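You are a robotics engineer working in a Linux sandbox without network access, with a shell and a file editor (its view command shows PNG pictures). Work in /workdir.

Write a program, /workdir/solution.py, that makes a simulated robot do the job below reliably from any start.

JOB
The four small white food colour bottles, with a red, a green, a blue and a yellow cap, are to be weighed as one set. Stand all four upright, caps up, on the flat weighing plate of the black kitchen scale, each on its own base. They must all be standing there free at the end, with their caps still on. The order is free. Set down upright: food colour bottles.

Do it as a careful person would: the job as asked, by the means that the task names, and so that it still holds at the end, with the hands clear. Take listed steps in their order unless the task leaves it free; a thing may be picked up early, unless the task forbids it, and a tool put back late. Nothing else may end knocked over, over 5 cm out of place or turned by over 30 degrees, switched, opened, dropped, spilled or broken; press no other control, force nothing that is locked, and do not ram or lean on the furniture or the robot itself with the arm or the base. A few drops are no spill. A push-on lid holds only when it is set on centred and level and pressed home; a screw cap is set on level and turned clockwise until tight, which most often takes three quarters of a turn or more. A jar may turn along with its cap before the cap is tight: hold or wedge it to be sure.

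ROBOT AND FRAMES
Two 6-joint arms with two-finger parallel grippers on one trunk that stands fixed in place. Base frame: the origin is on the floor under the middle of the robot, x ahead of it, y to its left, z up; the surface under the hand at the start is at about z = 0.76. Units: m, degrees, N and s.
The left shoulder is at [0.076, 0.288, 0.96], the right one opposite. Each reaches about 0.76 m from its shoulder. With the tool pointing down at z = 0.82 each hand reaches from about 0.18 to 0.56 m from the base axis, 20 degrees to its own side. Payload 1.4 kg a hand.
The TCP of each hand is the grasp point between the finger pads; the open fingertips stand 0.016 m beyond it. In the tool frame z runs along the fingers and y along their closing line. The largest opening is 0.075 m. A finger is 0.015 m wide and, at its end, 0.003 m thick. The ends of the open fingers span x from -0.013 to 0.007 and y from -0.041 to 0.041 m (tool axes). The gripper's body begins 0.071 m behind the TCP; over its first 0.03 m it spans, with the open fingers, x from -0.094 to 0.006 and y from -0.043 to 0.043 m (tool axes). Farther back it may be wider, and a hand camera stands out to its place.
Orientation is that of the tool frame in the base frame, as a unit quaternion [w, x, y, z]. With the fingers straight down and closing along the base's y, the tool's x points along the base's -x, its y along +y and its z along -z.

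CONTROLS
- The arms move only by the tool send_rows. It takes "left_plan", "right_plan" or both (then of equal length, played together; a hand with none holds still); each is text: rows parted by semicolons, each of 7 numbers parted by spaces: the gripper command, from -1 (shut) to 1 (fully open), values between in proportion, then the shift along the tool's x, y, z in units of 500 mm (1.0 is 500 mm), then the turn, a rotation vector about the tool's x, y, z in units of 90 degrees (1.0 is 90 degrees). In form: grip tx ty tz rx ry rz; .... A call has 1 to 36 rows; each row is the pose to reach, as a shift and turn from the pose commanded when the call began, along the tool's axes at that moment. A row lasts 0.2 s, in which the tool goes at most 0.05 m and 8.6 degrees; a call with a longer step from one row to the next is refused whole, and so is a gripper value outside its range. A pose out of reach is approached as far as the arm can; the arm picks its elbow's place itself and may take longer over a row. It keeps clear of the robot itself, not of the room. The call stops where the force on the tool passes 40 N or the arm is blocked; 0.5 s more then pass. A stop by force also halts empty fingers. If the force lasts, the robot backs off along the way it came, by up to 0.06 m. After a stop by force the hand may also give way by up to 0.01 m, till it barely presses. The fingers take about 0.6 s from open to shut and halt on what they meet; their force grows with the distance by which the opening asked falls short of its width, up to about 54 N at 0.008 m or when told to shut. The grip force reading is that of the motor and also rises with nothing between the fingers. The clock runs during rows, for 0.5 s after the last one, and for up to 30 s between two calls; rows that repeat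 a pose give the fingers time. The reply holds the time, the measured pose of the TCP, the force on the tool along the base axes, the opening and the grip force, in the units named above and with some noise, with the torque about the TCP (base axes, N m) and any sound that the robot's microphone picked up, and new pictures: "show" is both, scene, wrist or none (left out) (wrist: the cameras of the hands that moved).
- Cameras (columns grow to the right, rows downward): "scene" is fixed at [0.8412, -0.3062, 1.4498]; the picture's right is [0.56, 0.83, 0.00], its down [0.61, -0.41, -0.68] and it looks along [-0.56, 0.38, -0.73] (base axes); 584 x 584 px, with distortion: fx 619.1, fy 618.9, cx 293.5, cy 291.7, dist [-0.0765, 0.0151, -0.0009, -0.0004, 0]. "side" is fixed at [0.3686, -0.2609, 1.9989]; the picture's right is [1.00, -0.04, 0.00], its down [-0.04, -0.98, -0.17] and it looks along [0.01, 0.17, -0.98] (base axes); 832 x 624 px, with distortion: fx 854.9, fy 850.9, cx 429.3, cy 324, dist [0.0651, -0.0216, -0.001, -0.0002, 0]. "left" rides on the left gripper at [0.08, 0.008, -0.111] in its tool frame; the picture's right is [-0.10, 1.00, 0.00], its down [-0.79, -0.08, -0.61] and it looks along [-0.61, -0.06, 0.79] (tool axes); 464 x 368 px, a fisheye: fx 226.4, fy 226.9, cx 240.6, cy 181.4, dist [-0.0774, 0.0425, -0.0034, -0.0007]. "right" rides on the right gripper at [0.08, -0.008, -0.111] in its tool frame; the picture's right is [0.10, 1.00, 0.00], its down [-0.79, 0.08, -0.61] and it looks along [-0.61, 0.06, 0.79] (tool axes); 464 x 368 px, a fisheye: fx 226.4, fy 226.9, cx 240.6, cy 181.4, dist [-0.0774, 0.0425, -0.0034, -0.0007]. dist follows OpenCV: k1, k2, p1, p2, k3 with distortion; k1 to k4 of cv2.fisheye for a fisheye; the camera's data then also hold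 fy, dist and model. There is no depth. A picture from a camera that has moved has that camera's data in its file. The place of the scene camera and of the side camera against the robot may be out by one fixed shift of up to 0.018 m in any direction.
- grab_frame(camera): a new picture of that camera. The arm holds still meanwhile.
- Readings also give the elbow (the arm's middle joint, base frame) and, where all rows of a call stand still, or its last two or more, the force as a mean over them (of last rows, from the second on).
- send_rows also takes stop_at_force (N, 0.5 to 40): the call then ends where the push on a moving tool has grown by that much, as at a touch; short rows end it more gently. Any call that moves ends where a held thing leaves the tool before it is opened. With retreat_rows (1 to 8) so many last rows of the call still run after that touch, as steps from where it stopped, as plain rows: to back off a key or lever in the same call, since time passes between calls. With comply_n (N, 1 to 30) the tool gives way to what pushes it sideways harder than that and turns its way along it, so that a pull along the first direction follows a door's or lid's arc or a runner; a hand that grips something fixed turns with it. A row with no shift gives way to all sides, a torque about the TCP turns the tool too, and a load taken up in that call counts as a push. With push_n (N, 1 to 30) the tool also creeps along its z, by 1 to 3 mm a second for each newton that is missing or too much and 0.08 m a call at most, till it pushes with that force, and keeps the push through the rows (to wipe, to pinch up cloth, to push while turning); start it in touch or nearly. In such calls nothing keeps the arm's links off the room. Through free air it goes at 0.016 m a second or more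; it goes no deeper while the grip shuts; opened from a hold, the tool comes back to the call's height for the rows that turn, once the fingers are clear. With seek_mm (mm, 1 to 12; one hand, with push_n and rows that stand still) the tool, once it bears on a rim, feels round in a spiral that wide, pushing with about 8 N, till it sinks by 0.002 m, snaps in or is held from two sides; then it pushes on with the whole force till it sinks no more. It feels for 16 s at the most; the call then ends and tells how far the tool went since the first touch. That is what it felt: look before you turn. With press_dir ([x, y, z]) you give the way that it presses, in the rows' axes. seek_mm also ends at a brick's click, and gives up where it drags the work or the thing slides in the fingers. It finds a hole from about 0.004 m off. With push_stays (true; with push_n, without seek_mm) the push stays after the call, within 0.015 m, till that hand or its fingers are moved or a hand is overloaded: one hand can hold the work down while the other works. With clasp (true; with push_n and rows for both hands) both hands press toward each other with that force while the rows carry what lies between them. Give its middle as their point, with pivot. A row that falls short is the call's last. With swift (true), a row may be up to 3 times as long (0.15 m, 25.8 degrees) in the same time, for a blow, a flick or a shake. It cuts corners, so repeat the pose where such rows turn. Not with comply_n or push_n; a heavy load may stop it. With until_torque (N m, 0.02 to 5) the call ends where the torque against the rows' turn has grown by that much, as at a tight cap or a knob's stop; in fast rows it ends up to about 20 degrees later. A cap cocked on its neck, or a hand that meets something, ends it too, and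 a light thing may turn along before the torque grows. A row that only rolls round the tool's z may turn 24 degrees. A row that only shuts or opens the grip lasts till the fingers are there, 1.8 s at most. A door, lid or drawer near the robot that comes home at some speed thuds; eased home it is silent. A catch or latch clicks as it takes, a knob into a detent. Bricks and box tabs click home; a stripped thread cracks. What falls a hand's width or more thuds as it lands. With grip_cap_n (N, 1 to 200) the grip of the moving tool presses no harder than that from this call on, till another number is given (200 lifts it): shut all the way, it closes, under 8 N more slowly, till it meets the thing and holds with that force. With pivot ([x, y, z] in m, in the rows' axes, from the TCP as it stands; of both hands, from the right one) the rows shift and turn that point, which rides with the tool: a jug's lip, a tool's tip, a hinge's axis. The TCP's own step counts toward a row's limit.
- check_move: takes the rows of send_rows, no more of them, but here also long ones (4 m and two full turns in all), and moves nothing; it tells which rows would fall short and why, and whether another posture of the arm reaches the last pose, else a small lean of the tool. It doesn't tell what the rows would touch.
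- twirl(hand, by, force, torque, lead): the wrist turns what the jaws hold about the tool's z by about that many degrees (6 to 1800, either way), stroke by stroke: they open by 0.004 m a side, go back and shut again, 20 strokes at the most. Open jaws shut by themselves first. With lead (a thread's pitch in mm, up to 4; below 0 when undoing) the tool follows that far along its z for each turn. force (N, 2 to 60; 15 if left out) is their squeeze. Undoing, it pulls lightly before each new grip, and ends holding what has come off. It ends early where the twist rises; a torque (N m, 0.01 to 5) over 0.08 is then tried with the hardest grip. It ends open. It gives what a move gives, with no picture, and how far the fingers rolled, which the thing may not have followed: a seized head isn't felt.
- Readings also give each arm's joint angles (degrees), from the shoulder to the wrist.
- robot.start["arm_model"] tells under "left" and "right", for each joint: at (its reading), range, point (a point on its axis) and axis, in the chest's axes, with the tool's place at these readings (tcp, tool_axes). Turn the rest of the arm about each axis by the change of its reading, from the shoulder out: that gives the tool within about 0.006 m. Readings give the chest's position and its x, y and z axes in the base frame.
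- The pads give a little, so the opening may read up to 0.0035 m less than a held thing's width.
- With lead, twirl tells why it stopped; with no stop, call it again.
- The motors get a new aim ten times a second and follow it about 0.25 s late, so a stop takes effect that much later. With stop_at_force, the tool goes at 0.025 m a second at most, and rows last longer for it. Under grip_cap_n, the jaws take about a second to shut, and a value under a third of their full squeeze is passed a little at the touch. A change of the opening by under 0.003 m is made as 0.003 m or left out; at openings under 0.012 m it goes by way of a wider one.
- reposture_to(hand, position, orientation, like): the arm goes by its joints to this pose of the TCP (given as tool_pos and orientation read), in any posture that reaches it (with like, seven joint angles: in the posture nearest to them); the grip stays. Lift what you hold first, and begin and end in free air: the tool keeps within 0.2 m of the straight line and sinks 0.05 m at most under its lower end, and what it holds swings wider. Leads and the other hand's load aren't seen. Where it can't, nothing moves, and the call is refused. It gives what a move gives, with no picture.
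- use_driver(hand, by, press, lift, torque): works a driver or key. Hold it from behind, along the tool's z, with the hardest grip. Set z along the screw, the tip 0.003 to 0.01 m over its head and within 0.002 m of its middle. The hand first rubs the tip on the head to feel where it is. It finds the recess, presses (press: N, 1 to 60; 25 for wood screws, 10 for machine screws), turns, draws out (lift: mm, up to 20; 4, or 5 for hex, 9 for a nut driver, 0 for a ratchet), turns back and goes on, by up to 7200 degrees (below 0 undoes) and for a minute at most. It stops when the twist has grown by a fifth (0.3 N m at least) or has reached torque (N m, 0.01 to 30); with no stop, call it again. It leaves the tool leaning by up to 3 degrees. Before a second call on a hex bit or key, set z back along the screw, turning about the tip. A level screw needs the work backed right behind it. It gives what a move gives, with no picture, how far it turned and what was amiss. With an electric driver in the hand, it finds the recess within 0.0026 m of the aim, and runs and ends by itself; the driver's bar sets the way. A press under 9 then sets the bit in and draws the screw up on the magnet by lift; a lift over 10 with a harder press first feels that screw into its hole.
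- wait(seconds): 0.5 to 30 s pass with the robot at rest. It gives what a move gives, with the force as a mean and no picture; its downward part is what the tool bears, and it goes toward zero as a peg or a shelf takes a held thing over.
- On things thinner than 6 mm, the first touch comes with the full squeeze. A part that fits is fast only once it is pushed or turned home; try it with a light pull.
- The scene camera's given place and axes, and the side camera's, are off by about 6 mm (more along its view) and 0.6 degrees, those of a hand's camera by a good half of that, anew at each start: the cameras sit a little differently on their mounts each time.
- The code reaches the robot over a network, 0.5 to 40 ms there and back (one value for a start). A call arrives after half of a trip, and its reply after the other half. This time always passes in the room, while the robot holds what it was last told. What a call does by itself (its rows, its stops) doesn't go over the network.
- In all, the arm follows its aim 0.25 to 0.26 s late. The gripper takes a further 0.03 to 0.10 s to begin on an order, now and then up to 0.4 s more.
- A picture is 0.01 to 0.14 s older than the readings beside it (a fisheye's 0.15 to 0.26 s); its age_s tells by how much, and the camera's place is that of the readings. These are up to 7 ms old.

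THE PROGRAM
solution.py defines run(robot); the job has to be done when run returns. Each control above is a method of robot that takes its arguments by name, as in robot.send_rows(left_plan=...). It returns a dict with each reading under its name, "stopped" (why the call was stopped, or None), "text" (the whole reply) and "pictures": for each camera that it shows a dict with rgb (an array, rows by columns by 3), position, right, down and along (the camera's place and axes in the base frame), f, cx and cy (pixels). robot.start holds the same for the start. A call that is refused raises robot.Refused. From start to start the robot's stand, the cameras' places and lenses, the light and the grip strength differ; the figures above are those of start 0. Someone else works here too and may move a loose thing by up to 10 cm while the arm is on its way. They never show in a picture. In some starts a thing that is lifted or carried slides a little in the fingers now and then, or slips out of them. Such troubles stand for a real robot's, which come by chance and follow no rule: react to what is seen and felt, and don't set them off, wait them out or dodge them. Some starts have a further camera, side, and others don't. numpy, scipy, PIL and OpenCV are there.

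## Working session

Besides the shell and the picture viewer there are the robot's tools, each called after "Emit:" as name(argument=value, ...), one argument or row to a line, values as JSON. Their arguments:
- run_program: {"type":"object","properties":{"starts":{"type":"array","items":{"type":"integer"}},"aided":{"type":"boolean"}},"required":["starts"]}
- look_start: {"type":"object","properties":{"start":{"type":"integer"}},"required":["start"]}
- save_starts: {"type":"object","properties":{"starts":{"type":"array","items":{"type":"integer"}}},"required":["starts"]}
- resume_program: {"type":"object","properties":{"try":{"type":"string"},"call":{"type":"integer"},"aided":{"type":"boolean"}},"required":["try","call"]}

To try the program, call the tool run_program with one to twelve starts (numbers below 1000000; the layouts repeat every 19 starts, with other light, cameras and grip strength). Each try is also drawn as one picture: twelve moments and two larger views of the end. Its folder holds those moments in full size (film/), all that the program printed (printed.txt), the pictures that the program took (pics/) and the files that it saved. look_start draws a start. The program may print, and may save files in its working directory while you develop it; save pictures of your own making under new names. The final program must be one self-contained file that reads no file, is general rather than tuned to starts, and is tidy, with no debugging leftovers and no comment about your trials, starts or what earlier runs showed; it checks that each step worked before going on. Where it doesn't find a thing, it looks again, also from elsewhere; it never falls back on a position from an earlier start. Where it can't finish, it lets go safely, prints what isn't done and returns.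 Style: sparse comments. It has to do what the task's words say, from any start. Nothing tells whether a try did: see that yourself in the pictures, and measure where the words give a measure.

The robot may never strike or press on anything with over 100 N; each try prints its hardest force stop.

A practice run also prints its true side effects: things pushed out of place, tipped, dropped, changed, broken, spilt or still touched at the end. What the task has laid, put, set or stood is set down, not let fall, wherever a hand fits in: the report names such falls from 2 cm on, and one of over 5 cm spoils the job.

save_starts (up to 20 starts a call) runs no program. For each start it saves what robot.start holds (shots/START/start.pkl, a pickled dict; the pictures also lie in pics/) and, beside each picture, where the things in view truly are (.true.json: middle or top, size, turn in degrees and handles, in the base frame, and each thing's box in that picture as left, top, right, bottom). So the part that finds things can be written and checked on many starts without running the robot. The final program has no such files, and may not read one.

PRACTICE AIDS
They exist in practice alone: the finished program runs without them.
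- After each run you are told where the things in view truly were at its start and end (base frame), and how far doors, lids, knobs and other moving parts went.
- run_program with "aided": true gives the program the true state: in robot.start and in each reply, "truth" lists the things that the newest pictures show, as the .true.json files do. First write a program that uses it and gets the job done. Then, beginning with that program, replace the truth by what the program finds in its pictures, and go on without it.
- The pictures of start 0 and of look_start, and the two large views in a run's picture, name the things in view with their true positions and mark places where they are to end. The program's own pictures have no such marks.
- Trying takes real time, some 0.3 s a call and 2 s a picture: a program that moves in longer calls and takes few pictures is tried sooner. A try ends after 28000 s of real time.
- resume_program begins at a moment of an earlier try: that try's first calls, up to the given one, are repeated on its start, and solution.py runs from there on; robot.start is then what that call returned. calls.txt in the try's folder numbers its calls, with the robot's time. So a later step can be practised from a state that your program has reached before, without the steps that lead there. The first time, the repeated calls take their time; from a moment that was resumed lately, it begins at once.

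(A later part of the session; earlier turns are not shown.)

```bash
cd /workdir && cat src/c_arm.py src/d_plan.py
```

```text
# ---------------------------------------------------------------- the arms' shape and reach

@dataclass
class Pose:
    """One or many poses of a tool: positions (..., 3) and axes as columns (..., 3, 3)."""
    p: np.ndarray
    R: np.ndarray

    def __getitem__(self, index):
        return Pose(self.p[index], self.R[index])

    def moved(self, shift):
        p = self.p + shift
        return Pose(p, np.broadcast_to(self.R, p.shape + (3,)))

    def world(self, points):
        return self.p[..., None, :] + points @ np.swapaxes(self.R, -1, -2)

    def carry(self, bottle):
        """A bottle that is given in the tool's axes, in the base frame."""
        return Bottle(self.p + self.R @ bottle.foot, self.R @ bottle.axis, bottle.score)

    def relative(self, bottle):
        return Bottle((bottle.foot - self.p) @ self.R, bottle.axis @ self.R, bottle.score)


def tool_axes(toward, tilt, up=UP):
    """Fingers pointing against `up`, leaning by `tilt` toward `toward`, closing across both."""
    tilt = np.asarray(tilt, float)[..., None]
    z = toward * np.sin(tilt) - up * np.cos(tilt)
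    y = np.broadcast_to(np.cross(up, toward), z.shape)
    return np.stack([np.cross(y, z), y, z], -1)


def backing(pose):
    """The way by which the open hand leaves a bottle, and against which it comes in."""
    return unit(UP - pose.R[..., 2])


def turn_between(start, end):
    return Rotation.from_matrix(np.swapaxes(start.R, -1, -2) @ end.R).as_rotvec()


def between(start, end, parts):
    turns = Rotation.from_rotvec(np.multiply.outer(parts, turn_between(start, end))).as_matrix()
    return Pose(start.p + np.multiply.outer(parts, end.p - start.p), start.R @ turns)


def trace(stations, step, turn=0.1):
    """Poses at most a step and a turn apart, from just after the first station through the others."""
    legs = []
    for start, end in zip(stations, stations[1:]):
        count = int(max(norm(end.p - start.p) / step, norm(turn_between(start, end)) / turn)) + 1
        legs.append(between(start, end, np.arange(1, count + 1) / count))
    return Pose(np.concatenate([leg.p for leg in legs]), np.concatenate([leg.R for leg in legs]))


def rod(start, end, count):
    return np.linspace(start, end, count) / 1000


@functools.lru_cache
def hand_spheres(width):
    """The hand as spheres (x, y, z, radius) in the tool's axes; y is first taken from a finger's pad."""
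    finger = np.vstack([
        rod((3, 2, 13, 3), (2, 4, -18, 5), 5), rod((-10, 2, 13, 3), (-19, 4, -18, 5), 5),
        rod((-8, 4, -8, 5), (-8, 5, -20, 5), 2), rod((0, 7, -28, 7), (-5, 12, -58, 12), 4),
        rod((-12, 7, -28, 7), (-22, 12, -58, 12), 4), rod((-24, 6, -28, 6), (-42, 12, -58, 12), 4),
        rod((-56, 12, -64, 9), (-87, 12, -66, 8), 3)]) + (0, width / 2, 0, 0)
    body = [rod((x, -29, -86, 17), (x, 29, -86, 17), 4) for x in (-8, -32, -56, -80)]
    wrist = rod((-44, 0, -110, 33), (-44, 0, -170, 36), 4)
    camera = np.vstack([rod((86, -8, -119, 20), (86, 8, -119, 20), 2), rod((0, 0, -124, 11), (66, 0, -122, 13), 6)])
    return np.vstack([finger, finger * (1, -1, 1, 1), *body, wrist, camera])


GRIPPER_SPHERES = len(hand_spheres(0.0)) - 8  # all but those of the camera and its stalk


class Linkage:
    """Closed-form kinematics of one arm, with its dimensions taken from the robot's own model."""

    def __init__(self, model, chest):
        points, axes = np.array(model['point']), np.array(model['axis'])
        at = np.radians(model['at'])
        self.base = chest + np.r_[points[0, :2], points[1, 2]]
        self.offset = norm(points[1, :2] - points[0, :2])
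        upper, fore = points[3] - points[1], points[4] - points[3]
        self.upper, self.fore = norm(upper), norm(fore)
        self.straight = at[3] - np.arccos(dot(unit(upper), unit(fore)))
        wrist = points[5] + axes[5] * dot(points[4] - points[5], axes[5])
        self.neck = norm(wrist - points[4])
        self.tool = np.array(model['tool_axes']) @ (np.array(model['tcp']) - wrist)
        self.limits = np.radians(model['range'])[[1, 3, 4, 5, 6]]

    def solve(self, pose):
        """The least margin to a joint limit or to the stretched arm (radians), and the joints' places."""
        wrist = pose.p - pose.R @ self.tool
        azimuth = bearing(wrist - self.base)
        out, across = heading(azimuth), heading(azimuth + np.pi / 2)
        z = pose.R[..., 2]
        lean = dot(z, across)
        neck = unit(z - lean[..., None] * across)
        knuckle = wrist - self.neck * neck
        shoulder = self.base + self.offset * out
        r, h = dot(knuckle - shoulder, out), (knuckle - shoulder)[..., 2]
        cosine = (r * r + h * h - self.upper ** 2 - self.fore ** 2) / (2 * self.upper * self.fore)
        bend = np.arccos(np.clip(cosine, -1, 1))
        lift = np.arctan2(r, h) - np.arctan2(self.fore * np.sin(bend), self.upper + self.fore * np.cos(bend))
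        pitch = np.pi - np.arctan2(dot(neck, out), -neck[..., 2]) - lift - bend - self.straight
        roll = np.arccos(np.clip(dot(pose.R[..., 1], unit(across - lean[..., None] * z)), -1, 1))
        angles = np.stack([lift, bend + self.straight, pitch, np.arccos(np.clip(lean, -1, 1)), roll], -1)
        margin = np.minimum(angles - self.limits[:, 0], self.limits[:, 1] - angles).min(-1)
        margin = np.minimum(np.minimum(margin, 0.5 * (bend - 0.2)), np.radians(110) - np.abs(azimuth))
        elbow = shoulder + self.upper * (np.sin(lift)[..., None] * out + np.cos(lift)[..., None] * UP)
        motor = wrist + 0.06 * np.cross(neck, across)
        return margin, (shoulder, elbow, knuckle, wrist, motor)

    def spheres(self, pose, width):
        """Centres (..., n, 3) and radii (n) of the hand and the wrist."""
        hand = hand_spheres(width)
        joints = np.stack(self.solve(pose)[1][2:], -2)
        return np.concatenate([pose.world(hand[:, :3]), joints], -2), np.r_[hand[:, 3], 0.05, 0.04, 0.042]

    def links(self, pose):
        shoulder, elbow, knuckle = self.solve(pose)[1][:3]
        centres = np.vstack([np.linspace(shoulder, elbow, 8), np.linspace(elbow, knuckle, 8)])
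        return centres, np.full(len(centres), 0.045)


OPEN, AJAR = 0.075, 0.054
GRIP_FORCE = 28
CREEP = 0.004  # the soft arm gives way outward as it comes to bear on something
SLOW, STEADY, BRISK = 0.01, 0.018, 0.03  # metres a row


class Hand:
    """One arm. Rows count from the last commanded pose, which is kept in `aim`."""

    def __init__(self, robot, side):
        self.robot, self.side = robot, side
        self.linkage = Linkage(robot.start['arm_model'][side], np.array(robot.start['chest position']))
        base = self.linkage.base
        self.rest = Pose(base + (0.18, 0.04 * np.sign(base[1]), 0.06), tool_axes(heading(0.0), 0.45))
        self.read(robot.start)
        self.aim, self.opening = self.pose, self.width
        self.offset = np.zeros(3)  # where the readings put a thing, less where the map has it
        self.camera_shift = np.zeros(3)  # in the tool's axes
        self.load = None

    def read(self, reply):
        w, *xyz = reply[f'{self.side}_orientation']
        self.pose = Pose(np.array(reply[f'{self.side}_tool_pos']), Rotation.from_quat([*xyz, w]).as_matrix())
        self.width = reply[f'{self.side}_width']

    def play(self, poses, **options):
        """Send the poses as rows. False if the arm was stopped or fell short."""
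        grip = np.full(len(poses.p), np.clip(2 * self.opening / OPEN - 1, -1, 1))
        rows = np.c_[grip, (poses.p - self.aim.p) @ self.aim.R / 0.5, turn_between(self.aim, poses) / (np.pi / 2)]
        plan = '; '.join(' '.join(f'{value:.5f}' for value in row) for row in [*rows, rows[-1]])
        reply = self.robot.send_rows(**{f'{self.side}_plan': plan}, **options)
        self.read(reply)
        done = not reply['stopped'] and 'short by' not in reply['text'] and norm(self.pose.p - poses.p[-1]) < 0.035
        self.aim = poses[-1] if done else self.pose
        return done

    def follow(self, stations, speed=BRISK):
        poses = trace([self.aim, *stations], speed)
        return all(self.play(poses[first:first + 24]) for first in range(0, len(poses.p), 24))

    def shift(self, shift, speed=SLOW):
        return self.follow([self.aim.moved(shift)], speed)

    def servo(self, goal, tolerance=0.005, axes=1.0):
        """Go on by what the readings say is missing along these axes, as the soft joints trail their command."""
        if not self.follow([Pose(self.aim.p + (goal.p - self.pose.p) * axes, goal.R)], SLOW):
            return False
        miss = (goal.p - self.pose.p) * axes
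        return norm(miss) < tolerance or self.shift(0.6 * miss)

    def set_opening(self, opening):
        self.opening = opening
        self.play(self.aim[None], grip_cap_n=GRIP_FORCE)

    def lower_to(self, goal):
        """Go down in small steps until the tool no longer follows, then take the pressure off."""
        top, stalls = self.pose.p[2], 0
        way = goal.p + 0.012 * UP - CREEP * heading(bearing(goal.p - self.linkage.base)) - self.pose.p
        if way[2] < 0 and not self.shift(way):
            return True
        for _ in range(18):
            height = self.pose.p[2]
            if not self.shift(-0.004 * UP):
                return True
            stalls = stalls + 1 if height - self.pose.p[2] < 0.001 else 0
            # The joints stick at the outset, so an early stall counts only if it lasts.
            early = top - height < 0.005 or height > goal.p[2] + 0.008
            if stalls >= (4 if early else 3 if height > goal.p[2] + 0.002 else 1):
                self.shift(0.003 * stalls * UP)
                return True
        return False

    def spheres(self, pose):
        return [np.concatenate(parts) for parts in zip(self.linkage.spheres(pose, self.width), self.linkage.links(pose))]


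# ---------------------------------------------------------------- planning

BLOCKED = 100.0  # the cost of a collision or of a pose out of reach
BAR_FRONT, BAR_TOP = 0.15, 0.835  # the robot's own crossbar
CLUTTER_TOP = TABLE_Z + 0.07
CARRY_Z = TABLE_Z + 0.045  # the height of a carried bottle's lowest point
LOOK_BACK, NEAR_BACK = 0.125, 0.05
SLOT_SPREAD = 0.035
SWINGS = np.radians(np.arange(-165, 166, 15))


def strain(gap, tight, good):
    """0 from a good gap on, 1 at a tight one."""
    return np.clip((good - gap) / (good - tight), 0, 3) ** 3 + BLOCKED * (gap < 0)


def grid_value(field, points):
    cells = (points[..., :2] - GRID[0, 0, :2]) / CELL
    return ndimage.map_coordinates(field, [cells[..., 0], cells[..., 1]], order=1, mode='nearest')


def grip(degrees, height, upright):
    """A bottle in the tool's axes, when the fingers lean so far from its axis and hold it at this height."""
    tilt = np.radians(degrees)
    axis = -np.array([np.sin(tilt), 0, np.cos(tilt)])
    foot = -height * axis
    if not upright:
        # Keep the fingertips off the surface that the bottle lies on.
        down = np.sign(tilt) * np.cross(ACROSS, axis)
        foot += (max(down @ (-0.013, 0, 0.016), down @ (0.007, 0, 0.016)) - 0.01) * down
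    return Bottle(foot, axis)


def grips(bottle):
    """The ways to hold the bottle, each with a cost."""
    if bottle.upright:
        choices = itertools.product((8, 18, 27, 35, 42, 48, 54, 60, 66), (0.033, 0.04, 0.047))
    else:
        choices = itertools.product((-90, -66, -55, -45, -35, 50, 55, 60, 66, 90, 115, 130, 140), (0.034, 0.042, 0.018))
    for degrees, height in choices:
        cost = 30 * abs(height - 0.033) + 0.3 * ((min(abs(degrees), 90) - 20) / 40) ** 2
        yield cost, grip(degrees, height, bottle.upright)


def holds(held, goals, base):
    """The tool poses (goals, swings) that have the held bottle at the goals, and their swings from the arm's plane."""
    tilt = np.arctan2(-held.axis[0], -held.axis[2])
    feet, axes = np.array([[goal.foot] for goal in goals]), np.array([[goal.axis] for goal in goals])
    if goals[0].upright:
        swings, toward = SWINGS, heading(bearing(feet - base) + SWINGS)
    else:
        swings, toward = np.zeros(1), -np.sign(tilt) * UP
    R = tool_axes(toward, tilt, axes)
    return Pose(feet - R @ held.foot, R), swings


@dataclass
class Hold:
    cost: float
    pose: Pose
    goal: Bottle


@dataclass
class Transfer:
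    cost: float
    hand: Hand
    colour: str
    held: Bottle
    grasp: Pose
    opening: float
    goals: object  # a function that lists (cost, place) from the map as it then is

    @property
    def from_foot(self):
        """Whether the hand comes in from the foot end, where the body hides the cap from its camera."""
        return self.held.axis[2] > 0.5

    @property
    def look_pose(self):
        for steeper in (0.25, 0.12, 0) if self.from_foot else (0,):
            pose = Pose(self.grasp.p, self.grasp.R @ Rotation.from_rotvec(steeper * ACROSS).as_matrix())
            pose = pose.moved(LOOK_BACK * backing(pose) + self.hand.offset)
            if self.hand.linkage.solve(pose)[0] > 0.05:
                break
        return pose


class Table:
    """The map of the work place, and what can be done in it without touching anything."""

    def __init__(self, hands):
        self.hands = hands
        self.scale = None
        self.bottles = {}
        self.to_clutter = np.ones(GRID.shape[:2])
        self.bare_within = np.zeros(GRID.shape[:2])

    def chart(self, views):
        """Note where the views show bare table, and where things other than the scale and the bottles."""
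        for view, bottle in itertools.product(views, self.bottles.values()):
            view.hide(*bottle.spheres(), 0.014)
        shown, bare = np.any([bare_cells(view, self.scale) for view in views], 0)
        clutter = ndimage.binary_opening(shown & ~bare & (self.scale.edge_distance(GRID) > 0.035), np.ones((2, 2)))
        self.to_clutter = np.minimum(CELL * ndimage.distance_transform_edt(np.pad(~clutter, 1))[1:-1, 1:-1], 1)
        self.bare_within = CELL * ndimage.distance_transform_edt(ndimage.binary_closing(bare))

    def rested(self, bottle):
        bottle = bottle.squared()
        return bottle.moved((self.scale.level(bottle.middle) - bottle.lowest) * UP)

    def in_sight(self, view, bottle):
        """Move a bottle along the view's line of sight until it rests on the scale or on the table."""
        bottle = bottle.squared()
        mark = bottle.at(SHOULDER)
        for level in (PLATE_Z, TABLE_Z):
            seated = bottle.moved(view.slide_to(mark, level + mark[2] - bottle.lowest) - mark)
            if self.scale.edge_distance(seated.middle) < -0.008:
                break
        return self.rested(seated)

    def bottle_gap(self, centres, radii, skip):
        gaps = [(bottle.distance(centres) - radii).min(-1) for colour, bottle in self.bottles.items() if colour != skip]
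        return np.min(gaps, 0, initial=1.0)

    def costs(self, hand, poses, opening, skip=None, held=None, moving=False):
        """For each pose, how near it comes to the arm's limits and to other things. Plans take the other hand as parked."""
        centres, radii = hand.linkage.spheres(poses, opening)
        if held is not None:
            centres, radii = np.concatenate([centres, poses.world(held.spheres()[0])], -2), np.r_[radii, held.spheres()[1]]

        def gap(sideways, top):
            return (np.hypot(np.maximum(sideways, 0), np.maximum(centres[..., 2] - top, 0)) - radii).min(-1)

        ground = gap(0, TABLE_Z)
        if self.scale is not None:
            ground = np.minimum(ground, gap(self.scale.edge_distance(centres), PLATE_Z))
        other = next(other for other in self.hands if other is not hand)
        other_centres, other_radii = other.spheres(other.pose if moving else other.rest)
        apart = norm(centres[..., ::4, None, :] - other_centres[::3]) - radii[::4, None] - other_radii[::3]
        return (strain(hand.linkage.solve(poses.moved(hand.offset))[0] - 0.02, 0.04, 0.2)
                + strain(self.bottle_gap(centres, radii, skip), 0.006, 0.024)
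                + strain(ground, 0.003, 0.016)
                + strain(gap(centres[..., 0] - BAR_FRONT, BAR_TOP), 0.01, 0.04)
                + strain(apart.min((-1, -2)) - 0.02, 0.01, 0.06)
                + np.minimum(strain(gap(grid_value(self.to_clutter, centres), CLUTTER_TOP), 0.002, 0.02), 1.5))

    def access(self, hand, poses, opening, colour, levels=TABLE_Z):
        """The cost of each pose, with the ways by which the hand comes and goes, empty or loaded."""
        ways = np.multiply.outer((0, 0.02, 0.045, 0.08, LOOK_BACK, 0), backing(poses))
        ways[-1] = np.multiply.outer(CARRY_Z - levels, UP)
        return self.costs(hand, poses.moved(ways), opening, colour).max(0)

    def best_hold(self, hand, colour, held, goals, opening, like=None, limit=BLOCKED):
        """The cheapest way to have the bottle at one of the goals, if any costs less than the limit."""
        if not goals:
            return None
        costs, goals = zip(*goals)
        poses, swings = holds(held, goals, hand.linkage.base)
        which, swing = np.nonzero(hand.linkage.solve(poses.moved(hand.offset))[0] > 0.02)
        poses, costs = poses[which, swing], np.array(costs)[which] + 0.25 * swings[swing] ** 2
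        if like is not None and len(which):
            costs += 0.5 * norm(turn_between(like, poses))
        order, best = np.argsort(costs)[:600], None
        for first in range(0, len(order), 24):
            batch = order[first:first + 24]
            if costs[batch[0]] >= limit:
                break
            levels = np.array([goals[index].lowest for index in which[batch]])
            totals = costs[batch] + self.access(hand, poses[batch], opening, colour, levels)
            if totals.min() < limit:
                limit, index = totals.min(), batch[totals.argmin()]
                best = Hold(limit, poses[index], goals[which[index]])
        return best

    def best_transfer(self, hand, colour, goals, like=None, limit=BLOCKED):
        """The cheapest way for this hand to take the bottle to one of the goals, or None."""
        best = None
        bottle, places = self.bottles[colour], functools.cache(goals)
        for (cost, held), (extra, opening) in itertools.product(grips(bottle), ((0, OPEN), (0.6, AJAR))):
            pick = self.best_hold(hand, colour, held, [(cost + extra, bottle)], opening, like, limit)
            place = pick and self.best_hold(hand, colour, held, places(), AJAR, limit=limit - pick.cost)
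            if place:
                limit = pick.cost + place.cost
                best = Transfer(limit, hand, colour, held, pick.pose, opening, goals)
        return best

    def ranked(self, goals, colour, count, tight=0.012, good=0.032):
        """The cheapest goals that are clear of the other bottles."""
        goals = [(cost + strain(self.bottle_gap(*goal.spheres(), colour) - 0.004, tight, good), goal) for cost, goal in goals]
        return sorted((pair for pair in goals if pair[0] < BLOCKED), key=lambda pair: pair[0])[:count]

    def slots(self, hand, colour):
        """Places on the plate. Those that later bottles would bar come first."""
        steps = np.array(list(itertools.product((-1, -0.5, 0, 0.5, 1), repeat=2)))
        feet = self.scale.world(PLATE_MID + SLOT_SPREAD * steps)
        source = np.mean([bottle.foot for name, bottle in self.bottles.items()
                          if name == colour or self.scale.plate_margin(bottle) < 0], 0)
        depth = 14 * norm((feet - hand.linkage.base)[:, :2]) + 10 * norm(feet - source)
        costs = depth.max() - depth + 2.0 * (np.abs(steps).min(1) < 1)
        goals = self.ranked([(cost, Bottle(foot, UP)) for cost, foot in zip(costs, feet)], colour, 8, 0.008, 0.026)
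        return [(cost - min(goals[0][0], 1.5), goal) for cost, goal in goals]

    @staticmethod
    def handy(hand, points, farthest=0.56):
        distance = norm((points - hand.linkage.base)[..., :2])
        return (distance > 0.3) & (distance < farthest)

    def bare_places(self, hand, room, farthest):
        places = GRID[::4, ::4].reshape(-1, 3)
        return places[(grid_value(self.bare_within, places) > room) & (self.scale.edge_distance(places) > room + 0.015)
                      & self.handy(hand, places, farthest)]

    def spots(self, hand, colour):
        """Roomy places to stand the bottle on the table, from which this hand can take it on."""
        goals = [Bottle(foot, UP) for foot in self.bare_places(hand, 0.045, 0.54)]
        costs = [3 * norm(goal.middle - self.bottles[colour].middle) for goal in goals]
        return self.ranked(zip(costs, goals), colour, None, 0.04, 0.08)

    def beds(self, colour):
        """Ways to lay a fallen bottle on the table so that one of the hands can then stand it up."""
        beds = []
        for hand in self.hands:
            goals = [Bottle(place + BODY_R * UP - HEIGHT / 2 * axis, axis) for place in self.bare_places(hand, 0.05, 0.52)
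                     for axis in heading(bearing(place - hand.linkage.base) + np.radians((-140, -108, 108, 140, 180)))]
            if goals:
                grasps = holds(grip(-45, 0.034, False), goals, hand.linkage.base)[0][:, 0]
                beds += [(2 * cost + 3 * norm(goal.middle - self.bottles[colour].middle), goal)
                         for cost, goal in zip(self.access(hand, grasps, OPEN, colour), goals)]
        return self.ranked(beds, colour, None, 0.02, 0.05)

    def refuges(self, colour, bottle):
        """Flat places close under a bottle that is working loose."""
        shifts = np.vstack([np.zeros(3), *(reach * heading(np.arange(8) * np.pi / 4) for reach in (0.02, 0.04, 0.07))])
        goals = []
        for shift in shifts:
            goal = self.rested(bottle.moved(shift))
            centres, radii = goal.spheres()
            on_table = (self.scale.edge_distance(centres) - radii).min() > 0.012
            if on_table or (goal.upright and self.scale.plate_margin(goal) > 0.005):
                cluttered = on_table and grid_value(self.to_clutter, centres).min() < 0.03
                goals.append((25 * norm(shift) + 3 * cluttered, goal))
        return self.ranked(goals, colour, 8)

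    def route(self, hand, goal, opening, colour=None, held=None):
        """The stations of the best way to the goal. A load stays as low as it can."""
        start = hand.aim
        aside = heading(bearing(goal.p - start.p) + np.pi / 2)
        choices = sorted((rise * (3 if held is None else 25) + 5 * abs(detour) + 0.3 * level, rise, detour, level)
                         for rise in (0, 0.02, 0.045, 0.075, 0.11) for detour in (0, -0.04, 0.04, -0.09, 0.09)
                         for level in (False, True))
        best = np.inf, None
        for cost, rise, detour, level in choices:
            if cost >= best[0]:
                break
            first, last = start.moved(rise * UP), goal.moved(rise * UP)
            middle = between(first, last, 0.5).moved(detour * aside)
            if level:
                middle = Pose(middle.p, tool_axes(heading(bearing(middle.p - hand.linkage.base)), 0.4))
            stations = [first, middle, last, goal] if rise else [middle, goal]
            costs = self.costs(hand, trace([start, *stations], 0.015), opening, colour, held, moving=True)
            cost += costs.max() + 0.1 * costs.sum()
            if cost < best[0]:
                best = cost, stations
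        return best[1]
```

```bash
cd /workdir && cat src/e_job.py; cat tools/tail.py; cat build.sh
```

```text
# ---------------------------------------------------------------- the job

ROUNDS = 20
AWKWARD = 12.0  # a transfer of this cost waits until there is no other
EMPTY, FULL_GRIP = 0.008, (0.026, 0.038)  # finger openings: on nothing, and on a bottle's body
SEARCH_PLACES = np.array([(x, y, TABLE_Z) for y in (0, -0.3, 0.3) for x in (0.55, 0.3)])


@dataclass
class Load:
    """A bottle in the fingers: how it was gripped (in the tool's axes) and how far it has slid since."""
    colour: str
    gripped: Bottle
    first_band: np.ndarray
    slide: float = 0.0
    loose: bool = False

    @property
    def held(self):
        return self.gripped.moved(self.slide * self.gripped.axis)


def watch_pose(hand, point, height=0.2):
    """A pose from which the hand's camera overlooks the point."""
    base = hand.linkage.base
    outward = (point - base) * LEVEL
    radius = np.clip(norm(outward) - 0.1, 0.21, 0.41)
    return Pose(np.r_[base[:2], TABLE_Z + height] + radius * unit(outward), tool_axes(unit(outward), 0.05))


def alike(first, second, distance, turn):
    return norm(first.p - second.p) < distance and norm(turn_between(first, second)) < turn


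class Job:
    def __init__(self, robot):
        self.robot = robot
        self.hands = [Hand(robot, side) for side in ('left', 'right')]
        self.main = self.hands[1]
        self.table = Table(self.hands)
        self.fixed = [camera for camera in ('scene', 'side') if camera in robot.start['pictures']]
        self.shifts = {}  # what brings a fixed camera into the main hand's frame
        self.calibrated = False
        self.plate_offset = np.zeros(3)
        self.seen = set()
        self.placed = set()
        self.misses = collections.Counter()
        self.searches, self.clearings = 3, 3

    # ------------------------------------------------------------ looking

    def view(self, camera):
        picture = self.robot.grab_frame(camera=camera)['pictures'][camera]
        owner = next((hand for hand in self.hands if hand.side == camera), None)
        if owner:
            view = View(picture, owner.pose.R @ owner.camera_shift, owner.pose.p)
        else:
            view = View(picture, self.shifts.get(camera, 0.0))
        for hand in self.hands:
            centres, radii = hand.spheres(hand.pose)
            if hand is owner:
                view.hide(centres[:GRIPPER_SPHERES], radii[:GRIPPER_SPHERES], 0.004)
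            else:
                view.hide(centres, radii, 0.02)
        return view

    def nearest_hand(self, point):
        return min(self.hands, key=lambda hand: norm(point - hand.linkage.base))

    def viewpoints(self, places):
        """Take a hand's camera over each place in turn."""
        for place in places:
            hand = self.nearest_hand(place)
            self.travel(hand, watch_pose(hand, place))
            yield self.view(hand.side)

    def locate_scale(self):
        for hand in self.hands:
            self.park(hand)
        for view in itertools.chain(map(self.view, self.fixed), self.viewpoints(SEARCH_PLACES)):
            self.table.scale = find_scale(view)
            if self.table.scale is not None:
                self.main = self.nearest_hand(self.table.scale.top)
                return True
        return False

    def spot_bottles(self, view, sightings, trust=1.0):
        for colour in HUES.keys() - {hand.load.colour for hand in self.hands if hand.load}:
            for found in find_bottles(view, colour):
                bottle = self.table.in_sight(view, found)
                if view.tcp is not None:
                    bottle.score -= 0.1 + 2 * max(norm((bottle.middle - view.tcp)[:2]) - 0.25, 0)
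                bottle.score = SURE_BOTTLE + trust * (bottle.score - SURE_BOTTLE)
                if bottle.score > (sightings[colour].score if colour in sightings else SURE_BOTTLE):
                    sightings[colour] = bottle

    def survey(self, hand_view=None, calibrate=False):
        """Bring the map up to date. With `calibrate`, the scale is known and corrects each camera once."""
        table, sightings = self.table, {}
        views = [hand_view] if hand_view else []
        for view in views:
            self.spot_bottles(view, sightings)
        for camera in self.fixed:
            view = self.view(camera)
            within = 0.014 if camera in self.shifts else 0.045
            scale = track_scale(view, table.scale, within)
            if scale and calibrate and camera not in self.shifts:
                self.shifts[camera] = table.scale.top - scale.top
                view.eye += self.shifts[camera]
            elif scale and not scale.near(table.scale, within):
                table.scale = scale
            self.spot_bottles(view, sightings, trust=1.0 if camera in self.shifts else 0.3)
            views.append(view)
            sure = sum(bottle.score > 0.7 for bottle in sightings.values())
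            if scale and sure + sum(hand.load is not None for hand in self.hands) == len(HUES):
                break
        table.bottles.update(sightings)
        self.seen.update(sightings)
        return views

    def take_stock(self):
        """Look down on the scale with the main hand, and hunt for any bottle that doesn't show."""
        hand, table = self.main, self.table
        for height in (0.2, 0.25):
            self.travel(hand, watch_pose(hand, table.scale.top, height))
            view = self.view(hand.side)
            for bottle in table.bottles.values():
                view.hide(*bottle.spheres(), 0.01)
            scale = find_scale(view, table.scale)
            if scale:
                if not self.calibrated:
                    table.scale, self.calibrated = facing(view, scale), True
                elif scale.score > SURE_MOVE and not scale.near(table.scale, 0.015):
                    table.scale = scale
                view.eye += table.scale.top - scale.top
                break
        self.seen = set()
        table.chart(self.survey(view, calibrate=scale is not None))
        missing = HUES.keys() - self.seen
        if missing:
            places = [table.bottles[colour].middle for colour in missing if colour in table.bottles]
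            if self.searches:
                self.searches -= 1
                places += [*SEARCH_PLACES]
            for view in self.viewpoints(places):
                self.survey(view)
                if self.seen == HUES.keys():
                    break
        table.bottles = {colour: table.bottles[colour] for colour in HUES if colour in self.seen}

    def sight(self, hand, colour, within):
        """Find a bottle from close by, in the frame of the hand's own readings."""
        table = self.table
        known = table.bottles[colour]
        for found in find_bottles(self.view(hand.side), colour):
            bottle = found.squared()
            if bottle.score > SURE_BOTTLE and norm(bottle.middle - hand.offset - known.middle) < within:
                if bottle.near(known, 0.045):
                    hand.offset = bottle.middle - known.middle
                table.bottles[colour] = table.rested(bottle.moved(-hand.offset))
                hand.offset = bottle.middle - table.bottles[colour].middle
                return True
        return False

    def align(self, hand, goal):
        """Measure the scale again from just over the goal, where the arm's errors are those that count."""
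        view, scale = self.view(hand.side), self.table.scale
        view.eye, view.tcp = view.eye - hand.offset * UP, view.tcp - hand.offset * UP
        for colour, bottle in self.table.bottles.items():
            if colour == hand.load.colour:
                bottle = hand.pose.carry(hand.load.held).moved(-hand.offset)
            view.hide(*bottle.moved(hand.offset * LEVEL).spheres(), 0.006)
        expected = scale.moved(hand.offset * LEVEL)
        fit = track_scale(view, expected, 0.028)
        if fit and fit.near(expected, 0.028):
            self.plate_offset = (fit.world(scale.local(goal.foot)) - goal.foot) * LEVEL
            hand.offset = self.plate_offset + hand.offset * UP
        elif fit:
            self.table.scale = fit.moved(-hand.offset * LEVEL)

    # ------------------------------------------------------------ moving

    def go(self, hand, goal, opening):
        hand.opening = opening
        for _ in range(2):
            if alike(hand.aim, goal, 0.003, 0.02) or hand.follow(self.table.route(hand, goal, opening)):
                return True
            hand.shift(0.03 * UP)
        return False

    def park(self, hand):
        self.go(hand, hand.rest, OPEN)

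    def travel(self, hand, goal, opening=OPEN):
        for other in self.hands:
            if other is not hand:
                self.park(other)
        return self.go(hand, goal, opening)

    def withdraw(self, hand):
        way = backing(hand.pose)
        if not hand.shift(0.06 * way):
            hand.shift(0.04 * UP)
        hand.shift(0.04 * way + 0.03 * UP, BRISK)

    # ------------------------------------------------------------ picking up

    def approach(self, transfer):
        """Come to a look from close by, following the bottle if it isn't where it was."""
        hand, colour = transfer.hand, transfer.colour
        for _ in range(4):
            if not self.travel(hand, transfer.look_pose, transfer.opening):
                return None
            self.survey()
            sighted = self.sight(hand, colour, 0.16)
            transfer = self.table.best_transfer(hand, colour, transfer.goals, like=transfer.grasp)
            if transfer is None:
                return None
            if alike(hand.pose, transfer.look_pose, 0.04, 0.2):
                return transfer if sighted else None
        return None

    def note_load(self, hand, colour, held):
        band = find_band(self.view(hand.side), colour, hand.pose, held)
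        if band is not None:
            # The bottle is midway between the fingers, so any sideways offset in the picture is the camera's.
            hand.camera_shift = hand.camera_shift - band * ACROSS
        hand.load = Load(colour, held, band)

    def pick(self, transfer):
        hand, colour, grasp = transfer.hand, transfer.colour, transfer.grasp
        way = backing(grasp)
        hand.opening = transfer.opening
        stations = [grasp.moved(distance * way + hand.offset) for distance in (0.8 * LOOK_BACK, NEAR_BACK)]
        if hand.follow(stations, STEADY) and (transfer.from_foot or self.sight(hand, colour, 0.022)):
            bottle = self.table.bottles[colour].moved(hand.offset)
            poses = holds(transfer.held, [bottle], hand.linkage.base)[0][0]
            closest = poses[norm(turn_between(grasp, poses)).argmin()]
            if alike(closest, grasp, 0.06, 0.3) and hand.servo(closest):
                self.placed.discard(colour)
                hand.set_opening(0.0)
                if FULL_GRIP[0] < hand.width < FULL_GRIP[1]:
                    self.note_load(hand, colour, hand.pose.relative(bottle).centred())
                    return True
                hand.set_opening(transfer.opening)
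        self.withdraw(hand)
        return False

    # ------------------------------------------------------------ carrying and setting down

    def load_is_firm(self, hand):
        """Check the grip by its width and in the picture. False if the bottle has shifted or gone."""
        load = hand.load
        if hand.width < EMPTY:
            hand.load = None
            return False
        on_body = hand.width > FULL_GRIP[0]
        band = find_band(self.view(hand.side), load.colour, hand.pose, load.gripped)
        if band is not None and load.first_band is not None:
            slide = dot(band - load.first_band, load.gripped.axis)
        else:
            slide = load.slide if on_body else -dot(load.gripped.at(CAP_MID), load.gripped.axis)
        if abs(slide - load.slide) < 0.005 and (on_body or load.loose):
            return True
        load.slide, load.loose = slide, not on_body or abs(slide) > 0.012
        return False

    def choose_hold(self, hand, goals):
        """Where to set the load down: at one of the goals, or else on the nearest flat place."""
        table, load = self.table, hand.load
        places = goals() if goals and not load.loose else []
        refuges = table.refuges(load.colour, hand.pose.carry(load.held).moved(-hand.offset))
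        return (table.best_hold(hand, load.colour, load.held, places, AJAR, hand.pose)
                or table.best_hold(hand, load.colour, load.held, refuges, AJAR, hand.pose))

    def carry(self, hand, hold):
        """Bring the load over its goal. False if the grip or the scene has changed on the way."""
        table, load = self.table, hand.load
        if load.loose and norm((hold.pose.p + hand.offset - hand.pose.p) * LEVEL) < 0.012:
            return True
        on_plate = table.scale.plate_margin(hold.goal) > 0
        if on_plate and not load.loose:
            hand.offset = self.plate_offset + hand.offset * UP
        hover = hold.pose.moved((CARRY_Z - hold.goal.lowest) * UP)
        path = trace([hand.aim, *table.route(hand, hover.moved(hand.offset), hand.width, load.colour, load.held)], STEADY)
        for leg in np.array_split(np.arange(len(path.p)), len(path.p) // 9 + 1):
            moved = hand.play(path[leg])
            if not (self.load_is_firm(hand) and moved):
                return False
        if not load.loose:
            scale = table.scale
            self.survey()
            if on_plate and table.scale is scale:
                self.align(hand, hold.goal)
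            if table.scale is not scale or table.bottle_gap(*hold.goal.spheres(), load.colour) < 0.005:
                return False
        return hand.servo(hover.moved(hand.offset), axes=LEVEL)

    def set_down(self, hand, pose):
        """Lower the load until it stands, which should be at about this pose; let go and draw back."""
        touched = hand.lower_to(pose)
        load, hand.load = hand.load, None
        if hand.width < EMPTY:
            return self.recover(hand, load.colour)
        self.table.bottles[load.colour] = self.table.rested(hand.pose.carry(load.held).moved(-hand.offset))
        if touched:
            self.placed.add(load.colour)
        hand.set_opening(AJAR)
        self.withdraw(hand)

    def deliver(self, hand, goals=None):
        colour = hand.load.colour
        for attempt in range(8):
            if hand.load is None:
                break
            hold = self.choose_hold(hand, goals if attempt < 6 else None)
            if hold is None:
                break
            if self.carry(hand, hold):
                return self.set_down(hand, hold.pose.moved(hand.offset))
        if hand.load is None:
            return self.recover(hand, colour)
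        bottle = hand.pose.carry(hand.load.held).moved(-hand.offset)
        self.set_down(hand, hand.pose.moved((self.table.scale.level(bottle.middle) - bottle.lowest) * UP))

    def recover(self, hand, colour):
        """Leave a bottle that has slipped out straight upward, before the fingers open."""
        hand.load = None
        self.table.bottles[colour] = self.table.rested(Bottle(hand.pose.p - hand.offset, UP))
        hand.shift(0.08 * UP)

    def transfer(self, plan):
        hand, colour = plan.hand, plan.colour
        transfer = self.approach(plan)
        if not (transfer and self.pick(transfer)):
            self.misses[colour, hand, plan.goals.func] += 1
            return
        hand.servo(hand.pose.moved((CARRY_Z - self.table.bottles[colour].lowest) * UP), tolerance=0.008, axes=UP)
        self.load_is_firm(hand)
        if hand.load is None:
            self.recover(hand, colour)
        else:
            self.deliver(hand, transfer.goals)

    # ------------------------------------------------------------ deciding

    def stands(self, colour):
        bottle = self.table.bottles.get(colour)
        return bottle is not None and bottle.upright and self.table.scale.plate_margin(bottle) > 0

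    def pending(self):
        return [colour for colour in self.table.bottles if not (self.stands(colour) and colour in self.placed)]

    def options(self, colour):
        """Ways to get a bottle on, with their handicaps: to the plate, or first to a handier place."""
        table, main = self.table, self.main
        bottle = table.bottles[colour]
        if bottle.upright:
            yield 0, main, functools.partial(table.slots, main, colour)
        if not (bottle.upright and (self.stands(colour) or table.handy(main, bottle.foot))):
            for hand in self.hands:
                yield 3 + 0.3 * (hand is not main), hand, functools.partial(table.spots, main, colour)
        if not bottle.upright:
            for hand in self.hands:
                yield 5.5, hand, functools.partial(table.beds, colour)

    def plan(self, colour):
        best, limit = None, BLOCKED
        for handicap, hand, goals in self.options(colour):
            handicap += 2 * self.misses[colour, hand, goals.func]
            transfer = self.table.best_transfer(hand, colour, goals, limit=limit - handicap)
            if transfer:
                transfer.cost += handicap
                best, limit = transfer, transfer.cost
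        return best

    def make_room(self, colour):
        """A transfer that takes away the nearest neighbour of a bottle which only its neighbours bar."""
        table, bottles = self.table, self.table.bottles
        table.bottles = {colour: bottles[colour]}
        alone = self.plan(colour)
        table.bottles = bottles
        if not (self.clearings and alone and alone.cost < AWKWARD) or self.stands(colour):
            return None
        gaps = {other: norm(bottles[other].middle - bottles[colour].middle) for other in bottles if other != colour}
        for other in sorted(gaps, key=gaps.get):
            if gaps[other] < 0.12 and bottles[other].upright:
                transfer = table.best_transfer(self.main, other, functools.partial(table.spots, self.main, other))
                if transfer:
                    self.clearings -= 1
                    return transfer
        return None

    def next_transfer(self):
        """Fallen bottles come first, then those on the scale, then the rest from the farthest on."""
        def urgency(colour):
            bottle = self.table.bottles[colour]
            return bottle.upright, self.table.scale.edge_distance(bottle.foot) > 0, -bottle.foot[0]

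        awkward = []
        for colour in sorted(self.pending(), key=urgency):
            transfer = self.plan(colour)
            if transfer and transfer.cost < AWKWARD:
                return transfer
            if not self.table.bottles[colour].upright and (clearing := self.make_room(colour)):
                return clearing
            awkward += [transfer] if transfer else []
        if awkward:
            return min(awkward, key=lambda transfer: transfer.cost)
        return next(filter(None, map(self.make_room, self.pending())), None)

    def work(self):
        if not self.locate_scale():
            return
        self.take_stock()
        for _ in range(ROUNDS):
            transfer = self.next_transfer()
            if transfer is None:
                self.park(self.main)
                self.survey()
                transfer = self.next_transfer()
                if transfer is None:
                    return
            self.transfer(transfer)
            self.take_stock()

    def finish(self):
        for hand in self.hands:
            if hand.load:
                self.deliver(hand)
            self.park(hand)


def run(robot):
    job = Job(robot)
    for step in (job.work, job.finish):
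        try:
            step()
        except robot.Refused as refusal:
            print(f'A move was refused: {refusal}')
    undone = [colour for colour in HUES if not job.stands(colour)]
    if job.table.scale is None:
        print('Not done: the kitchen scale was not found.')
    elif undone:
        print(f'Not done: not standing on the weighing plate: {", ".join(undone)}.')
    else:
        print('Done: all four bottles stand on the weighing plate.')


# ======== DEBUG TAIL
import pickle, time
np.set_printoptions(precision=1, suppress=True, linewidth=250)
_LOG, _OUT, _T, _S = [], [], {}, {'n': 0, 'clock': 0.0}
def _say(*a): _OUT.append(f"{_S['n']:3d} {_S['clock']:5.1f} " + ' '.join(str(x) for x in a))
def _mm(v): return np.round(np.asarray(v) * 1000).astype(int)
def _tb(c): return _T.get(c + ' food colour bottle')
def _bs(b): return f"{_mm(b.at(.041))}{'' if b.upright else 'L%d' % np.degrees(bearing(b.axis))}"
class _Tap:
    def __init__(s, robot): s.r = robot; s.start = robot.start; s.Refused = robot.Refused; s.note('start', {}, robot.start)
    def note(s, name, kw, r):
        _S['clock'] = r.get('clock', _S['clock'])
        _LOG.append((_S['n'], name, kw, {**r, 'pictures': {k: {a: b for a, b in p.items() if a != 'rgb'} for k, p in r.get('pictures', {}).items()}}))
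        held = [h.load.colour for h in _S['job'].hands if h.load] if 'job' in _S else []
        for t in r.get('truth', []):
            if 'centre' not in t or t['name'] == 'lid': continue
            v = np.r_[t['centre'], t.get('tilt', 0) / 1000]; n = t['name']
            if n in _T and np.abs(v - _T[n]).max() > 0.006 and n.split()[0] not in held: _say('  !! MOVED', n.split()[0:2], _mm(_T[n]), '->', _mm(v))
            _T[n] = v
        if r.get('stopped') or 'short by' in r.get('text', ''): _say('  !! STOP', r.get('stopped'), [l for l in r['text'].split('\n') if 'short by' in l])
    def __getattr__(s, name):
        def call(**kw):
            r = getattr(s.r, name)(**kw); _S['n'] += 1; s.note(name, kw, r); return r
        return call
def _wrap(cls, name, after):
    f = getattr(cls, name)
    def g(self, *a, **k):
        t0 = time.process_time(); r = f(self, *a, **k); _S['dt'] = time.process_time() - t0
        try: after(self, r, *a, **k)
        except Exception as e: _say('dbg error', name, repr(e))
        return r
    setattr(cls, name, g)
def _err(c, b): return _mm(b.at(.041) - _tb(c)[:3]) if _tb(c) is not None else _mm(b.at(.041))
def _stock(j, r, *a, **k):
    t = j.table; sc = _T.get('kitchen scale', np.zeros(4))
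    _say('stock scale', _mm(t.scale.top - sc[:3])[:2], f'{np.degrees(t.scale.yaw):.0f} s{t.scale.score:.2f}', {c: _mm(s)[:2].tolist() for c, s in j.shifts.items()},
         ' '.join(f"{c[0]}{_err(c, b)[:2]}{'' if b.upright else 'L'}s{b.score:.2f}" + (f'm{t.scale.plate_margin(b)*1000:.0f}' if t.scale.plate_margin(b) > -.04 else '') for c, b in t.bottles.items()))
def _desc(h): return f't{np.degrees(np.arctan2(-h.axis[0], -h.axis[2])):.0f} h{-h.foot @ h.axis * 1000:.0f}'
def _tr(j, r, *a, **k): _say('plan', r and f"{r.colour} {r.hand.side} {r.cost:.2f} {_desc(r.held)} w{r.opening} {r.goals.func.__name__}{r.goals.keywords or ''} {_bs(j.table.bottles[r.colour])}", f"{_S['dt']:.1f}s")
def _sight(j, r, h, c, w): _say(' sight', r, c, 'offset', _mm(h.offset), 'err', _err(c, j.table.bottles[c].moved(h.offset)), _bs(j.table.bottles[c]), f's{j.table.bottles[c].score:.2f}')
def _inhand(h):
    l = h.load
    return f"{_desc(l.held)} err{_err(l.colour, h.pose.carry(l.held))} true z/tilt {_mm(_tb(l.colour)[2:]) if _tb(l.colour) is not None else ''} w{h.width} loose={l.loose} fit{_S.get('fit')}" if l else f'none w{h.width}'
_fb = find_band
def find_band(*a):
    r = _fb(*a); _S['fit'] = None if r is None else _mm(r); return r
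_wrap(Job, 'take_stock', _stock); _wrap(Job, 'next_transfer', _tr); _wrap(Job, 'approach', _tr); _wrap(Job, 'sight', _sight)
_wrap(Job, 'pick', lambda j, r, t: _say(' pick', r, _inhand(t.hand)))
_wrap(Job, 'load_is_firm', lambda j, r, h: _say(' firm', r, _inhand(h)))
_wrap(Job, 'choose_hold', lambda j, r, h, g: _say(' hold', r and f'{r.cost:.2f} {_bs(r.goal)}'))
_wrap(Table, 'route', lambda t, r, h, g, o, c=None, held=None: (len(r) > 2 or norm(r[0].p - (h.aim.p + g.p) / 2) > .01) and _say(' route', [_mm(s.p).tolist() for s in [h.aim] + r]))
def _touch(h, r, d):
    z = [(x[3][h.side + '_tool_pos'][2]) for x in _LOG[-12:] if h.side + '_tool_pos' in x[3]][-8:]
    _say(' touch', r, 'off', _mm(h.pose.p - d.p), 'dz', np.diff(z) * 1000, _inhand(h))
_wrap(Hand, 'lower_to', _touch)
def _sd(j, r, h, z):
    sc = _T.get('kitchen scale')
    if sc is not None: _say(' down', {c[0]: _mm(_tb(c) - sc - [.018, 0, 0, 0])[[0, 1, 3]].tolist() for c in j.placed if _tb(c) is not None})
_wrap(Job, 'set_down', _sd)
_ts = track_scale
def track_scale(view, known, within):
    r = _ts(view, known, within); _S['ts'] = r and f'{_mm(r.top - known.top)[:2]} s{r.score:.2f}'
    if r and not r.near(known, within): _say('  !! SCALE', 'hand' if view.tcp is not None else 'fixed', _S['ts'], round(np.degrees(r.yaw)))
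    if r is None and view.tcp is not None: _say('  !! NOALIGN')
    return r
_wrap(Job, 'align', lambda j, r, h, g: _say(' align', _mm(h.offset), _S['ts']))
_init = Job.__init__
def _i(self, robot): _init(self, robot); _S['job'] = self
Job.__init__ = _i
_run = run
def run(robot):
    try:
        tap = _Tap(robot)
        if 'prelude' in globals(): prelude(tap)
        _run(tap)
    finally:
        open('debug.txt', 'w').write('\n'.join(_OUT) + '\n'); pickle.dump(_LOG, open('log.pkl', 'wb'))
#!/bin/bash
# usage: build.sh [extra tail files]
cd /workdir; cat src/a_head.py src/b_vision.py src/c_arm.py src/d_plan.py src/e_job.py "$@" > solution.py; python3 -c "exec(open('solution.py').read())" && wc -l solution.py
```

```bash
cd /workdir && ./build.sh tools/tail.py && cat tools/rep.py && cat tools/pre_out.py && ls runs
```

```text
1486 solution.py
import sys,glob,re
# short report of the debug logs of a batch
for d in sorted(glob.glob(f'runs/{sys.argv[1]}*'),key=lambda d:int(d.split('start')[-1])):
    try: L=open(d+'/debug.txt').read().split('\n')
    except Exception: print(d,'no debug');continue
    downs=[l for l in L if ' down ' in l];picks=sum(' pick ' in l for l in L)
    print(d[5:],'t',L[-2].split()[1],'picks',picks,downs[-1].split('down')[1] if downs else '', 'touch dz',[re.search(r'off \[(.*?)\]',l).group(1).split()[2] for l in L if ' touch ' in l])
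    for l in L:
        if 'MOVED' in l:
            a,b=[list(map(int,x.split())) for x in re.findall(r'\[([-\d ]+)\]',l)]
            if max(abs(x-y) for x,y in zip(a,b))<13: continue
        if any(k in l for k in('!!','False t','False n','sight False','pick False','touch False','hold None','dbg error','spots',' route ')): print('     ',l[:200])


def prelude(tap):
    T = {t['name'].split()[0]: np.array(t['centre']) for t in tap.start['truth'] if 'bottle' in t['name']}
    rng = np.random.default_rng(int(abs(tap.start['right_contact_force'][0] * 1000 + tap.start['right_tool_pos'][0] * 1e4)))
    colour = rng.choice(['green', 'blue', 'yellow', 'yellow', 'red']); ang = np.radians(rng.uniform(-30, 60))
    hand = Hand(tap, 'right'); home = hand.aim
    left = Hand(tap, 'left'); left.follow([left.rest])
    d = heading(ang); p = T[colour] * LEVEL
    out = unit((p - hand.linkage.base) * LEVEL); r = norm((p - hand.linkage.base) * LEVEL)
    R = tool_axes(out, np.clip((r - 0.35) * 3.5, 0.2, 0.9))
    tip = R @ np.array([-0.003, 0, 0.012])
    a = Pose(p - 0.045 * d + (TABLE_Z + 0.072) * UP - tip, R)
    hand.opening = 0.0
    hand.follow([Pose(a.p * LEVEL + 0.93 * UP, R), a.moved(0.02 * UP)]); hand.servo(a)
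    hand.shift(0.072 * d); hand.shift(0.08 * UP)
    _say('PRELUDE knocked', colour, round(np.degrees(ang)))
    hand.opening = OPEN
    hand.follow([home]); r = tap.wait(seconds=2)
    tap.start = {**tap.start, **{k: v for k, v in r.items() if k not in ('pictures', 'truth')}}
003_start0
004_start1
004_start2
004_start3
004_start4
004_start5
004_start6
005_start0
006_start0
007_start0
008_start0
008_start1
008_start3
008_start7
008_start8
008_start9
009_start10
009_start11
009_start12
009_start13
009_start14
009_start15
009_start16
009_start17
009_start18
009_start19
009_start20
009_start21
010_start0
010_start10
010_start16
010_start2
010_start21
010_start4
011_start2
011_start22
011_start23
011_start24
011_start25
011_start26
011_start27
011_start28
011_start29
011_start30
011_start31
011_start32
012_start100
012_start101
012_start102
012_start103
012_start104
012_start105
012_start106
012_start107
013_start10
013_start11
013_start12
013_start3
013_start5
013_start6
013_start7
013_start8
014_start10
014_start5
014_start7
014_start8
015_start13
015_start14
015_start15
015_start16
015_start17
015_start18
016_start12
016_start13
016_start20
016_start3
016_start6
016_start7
```

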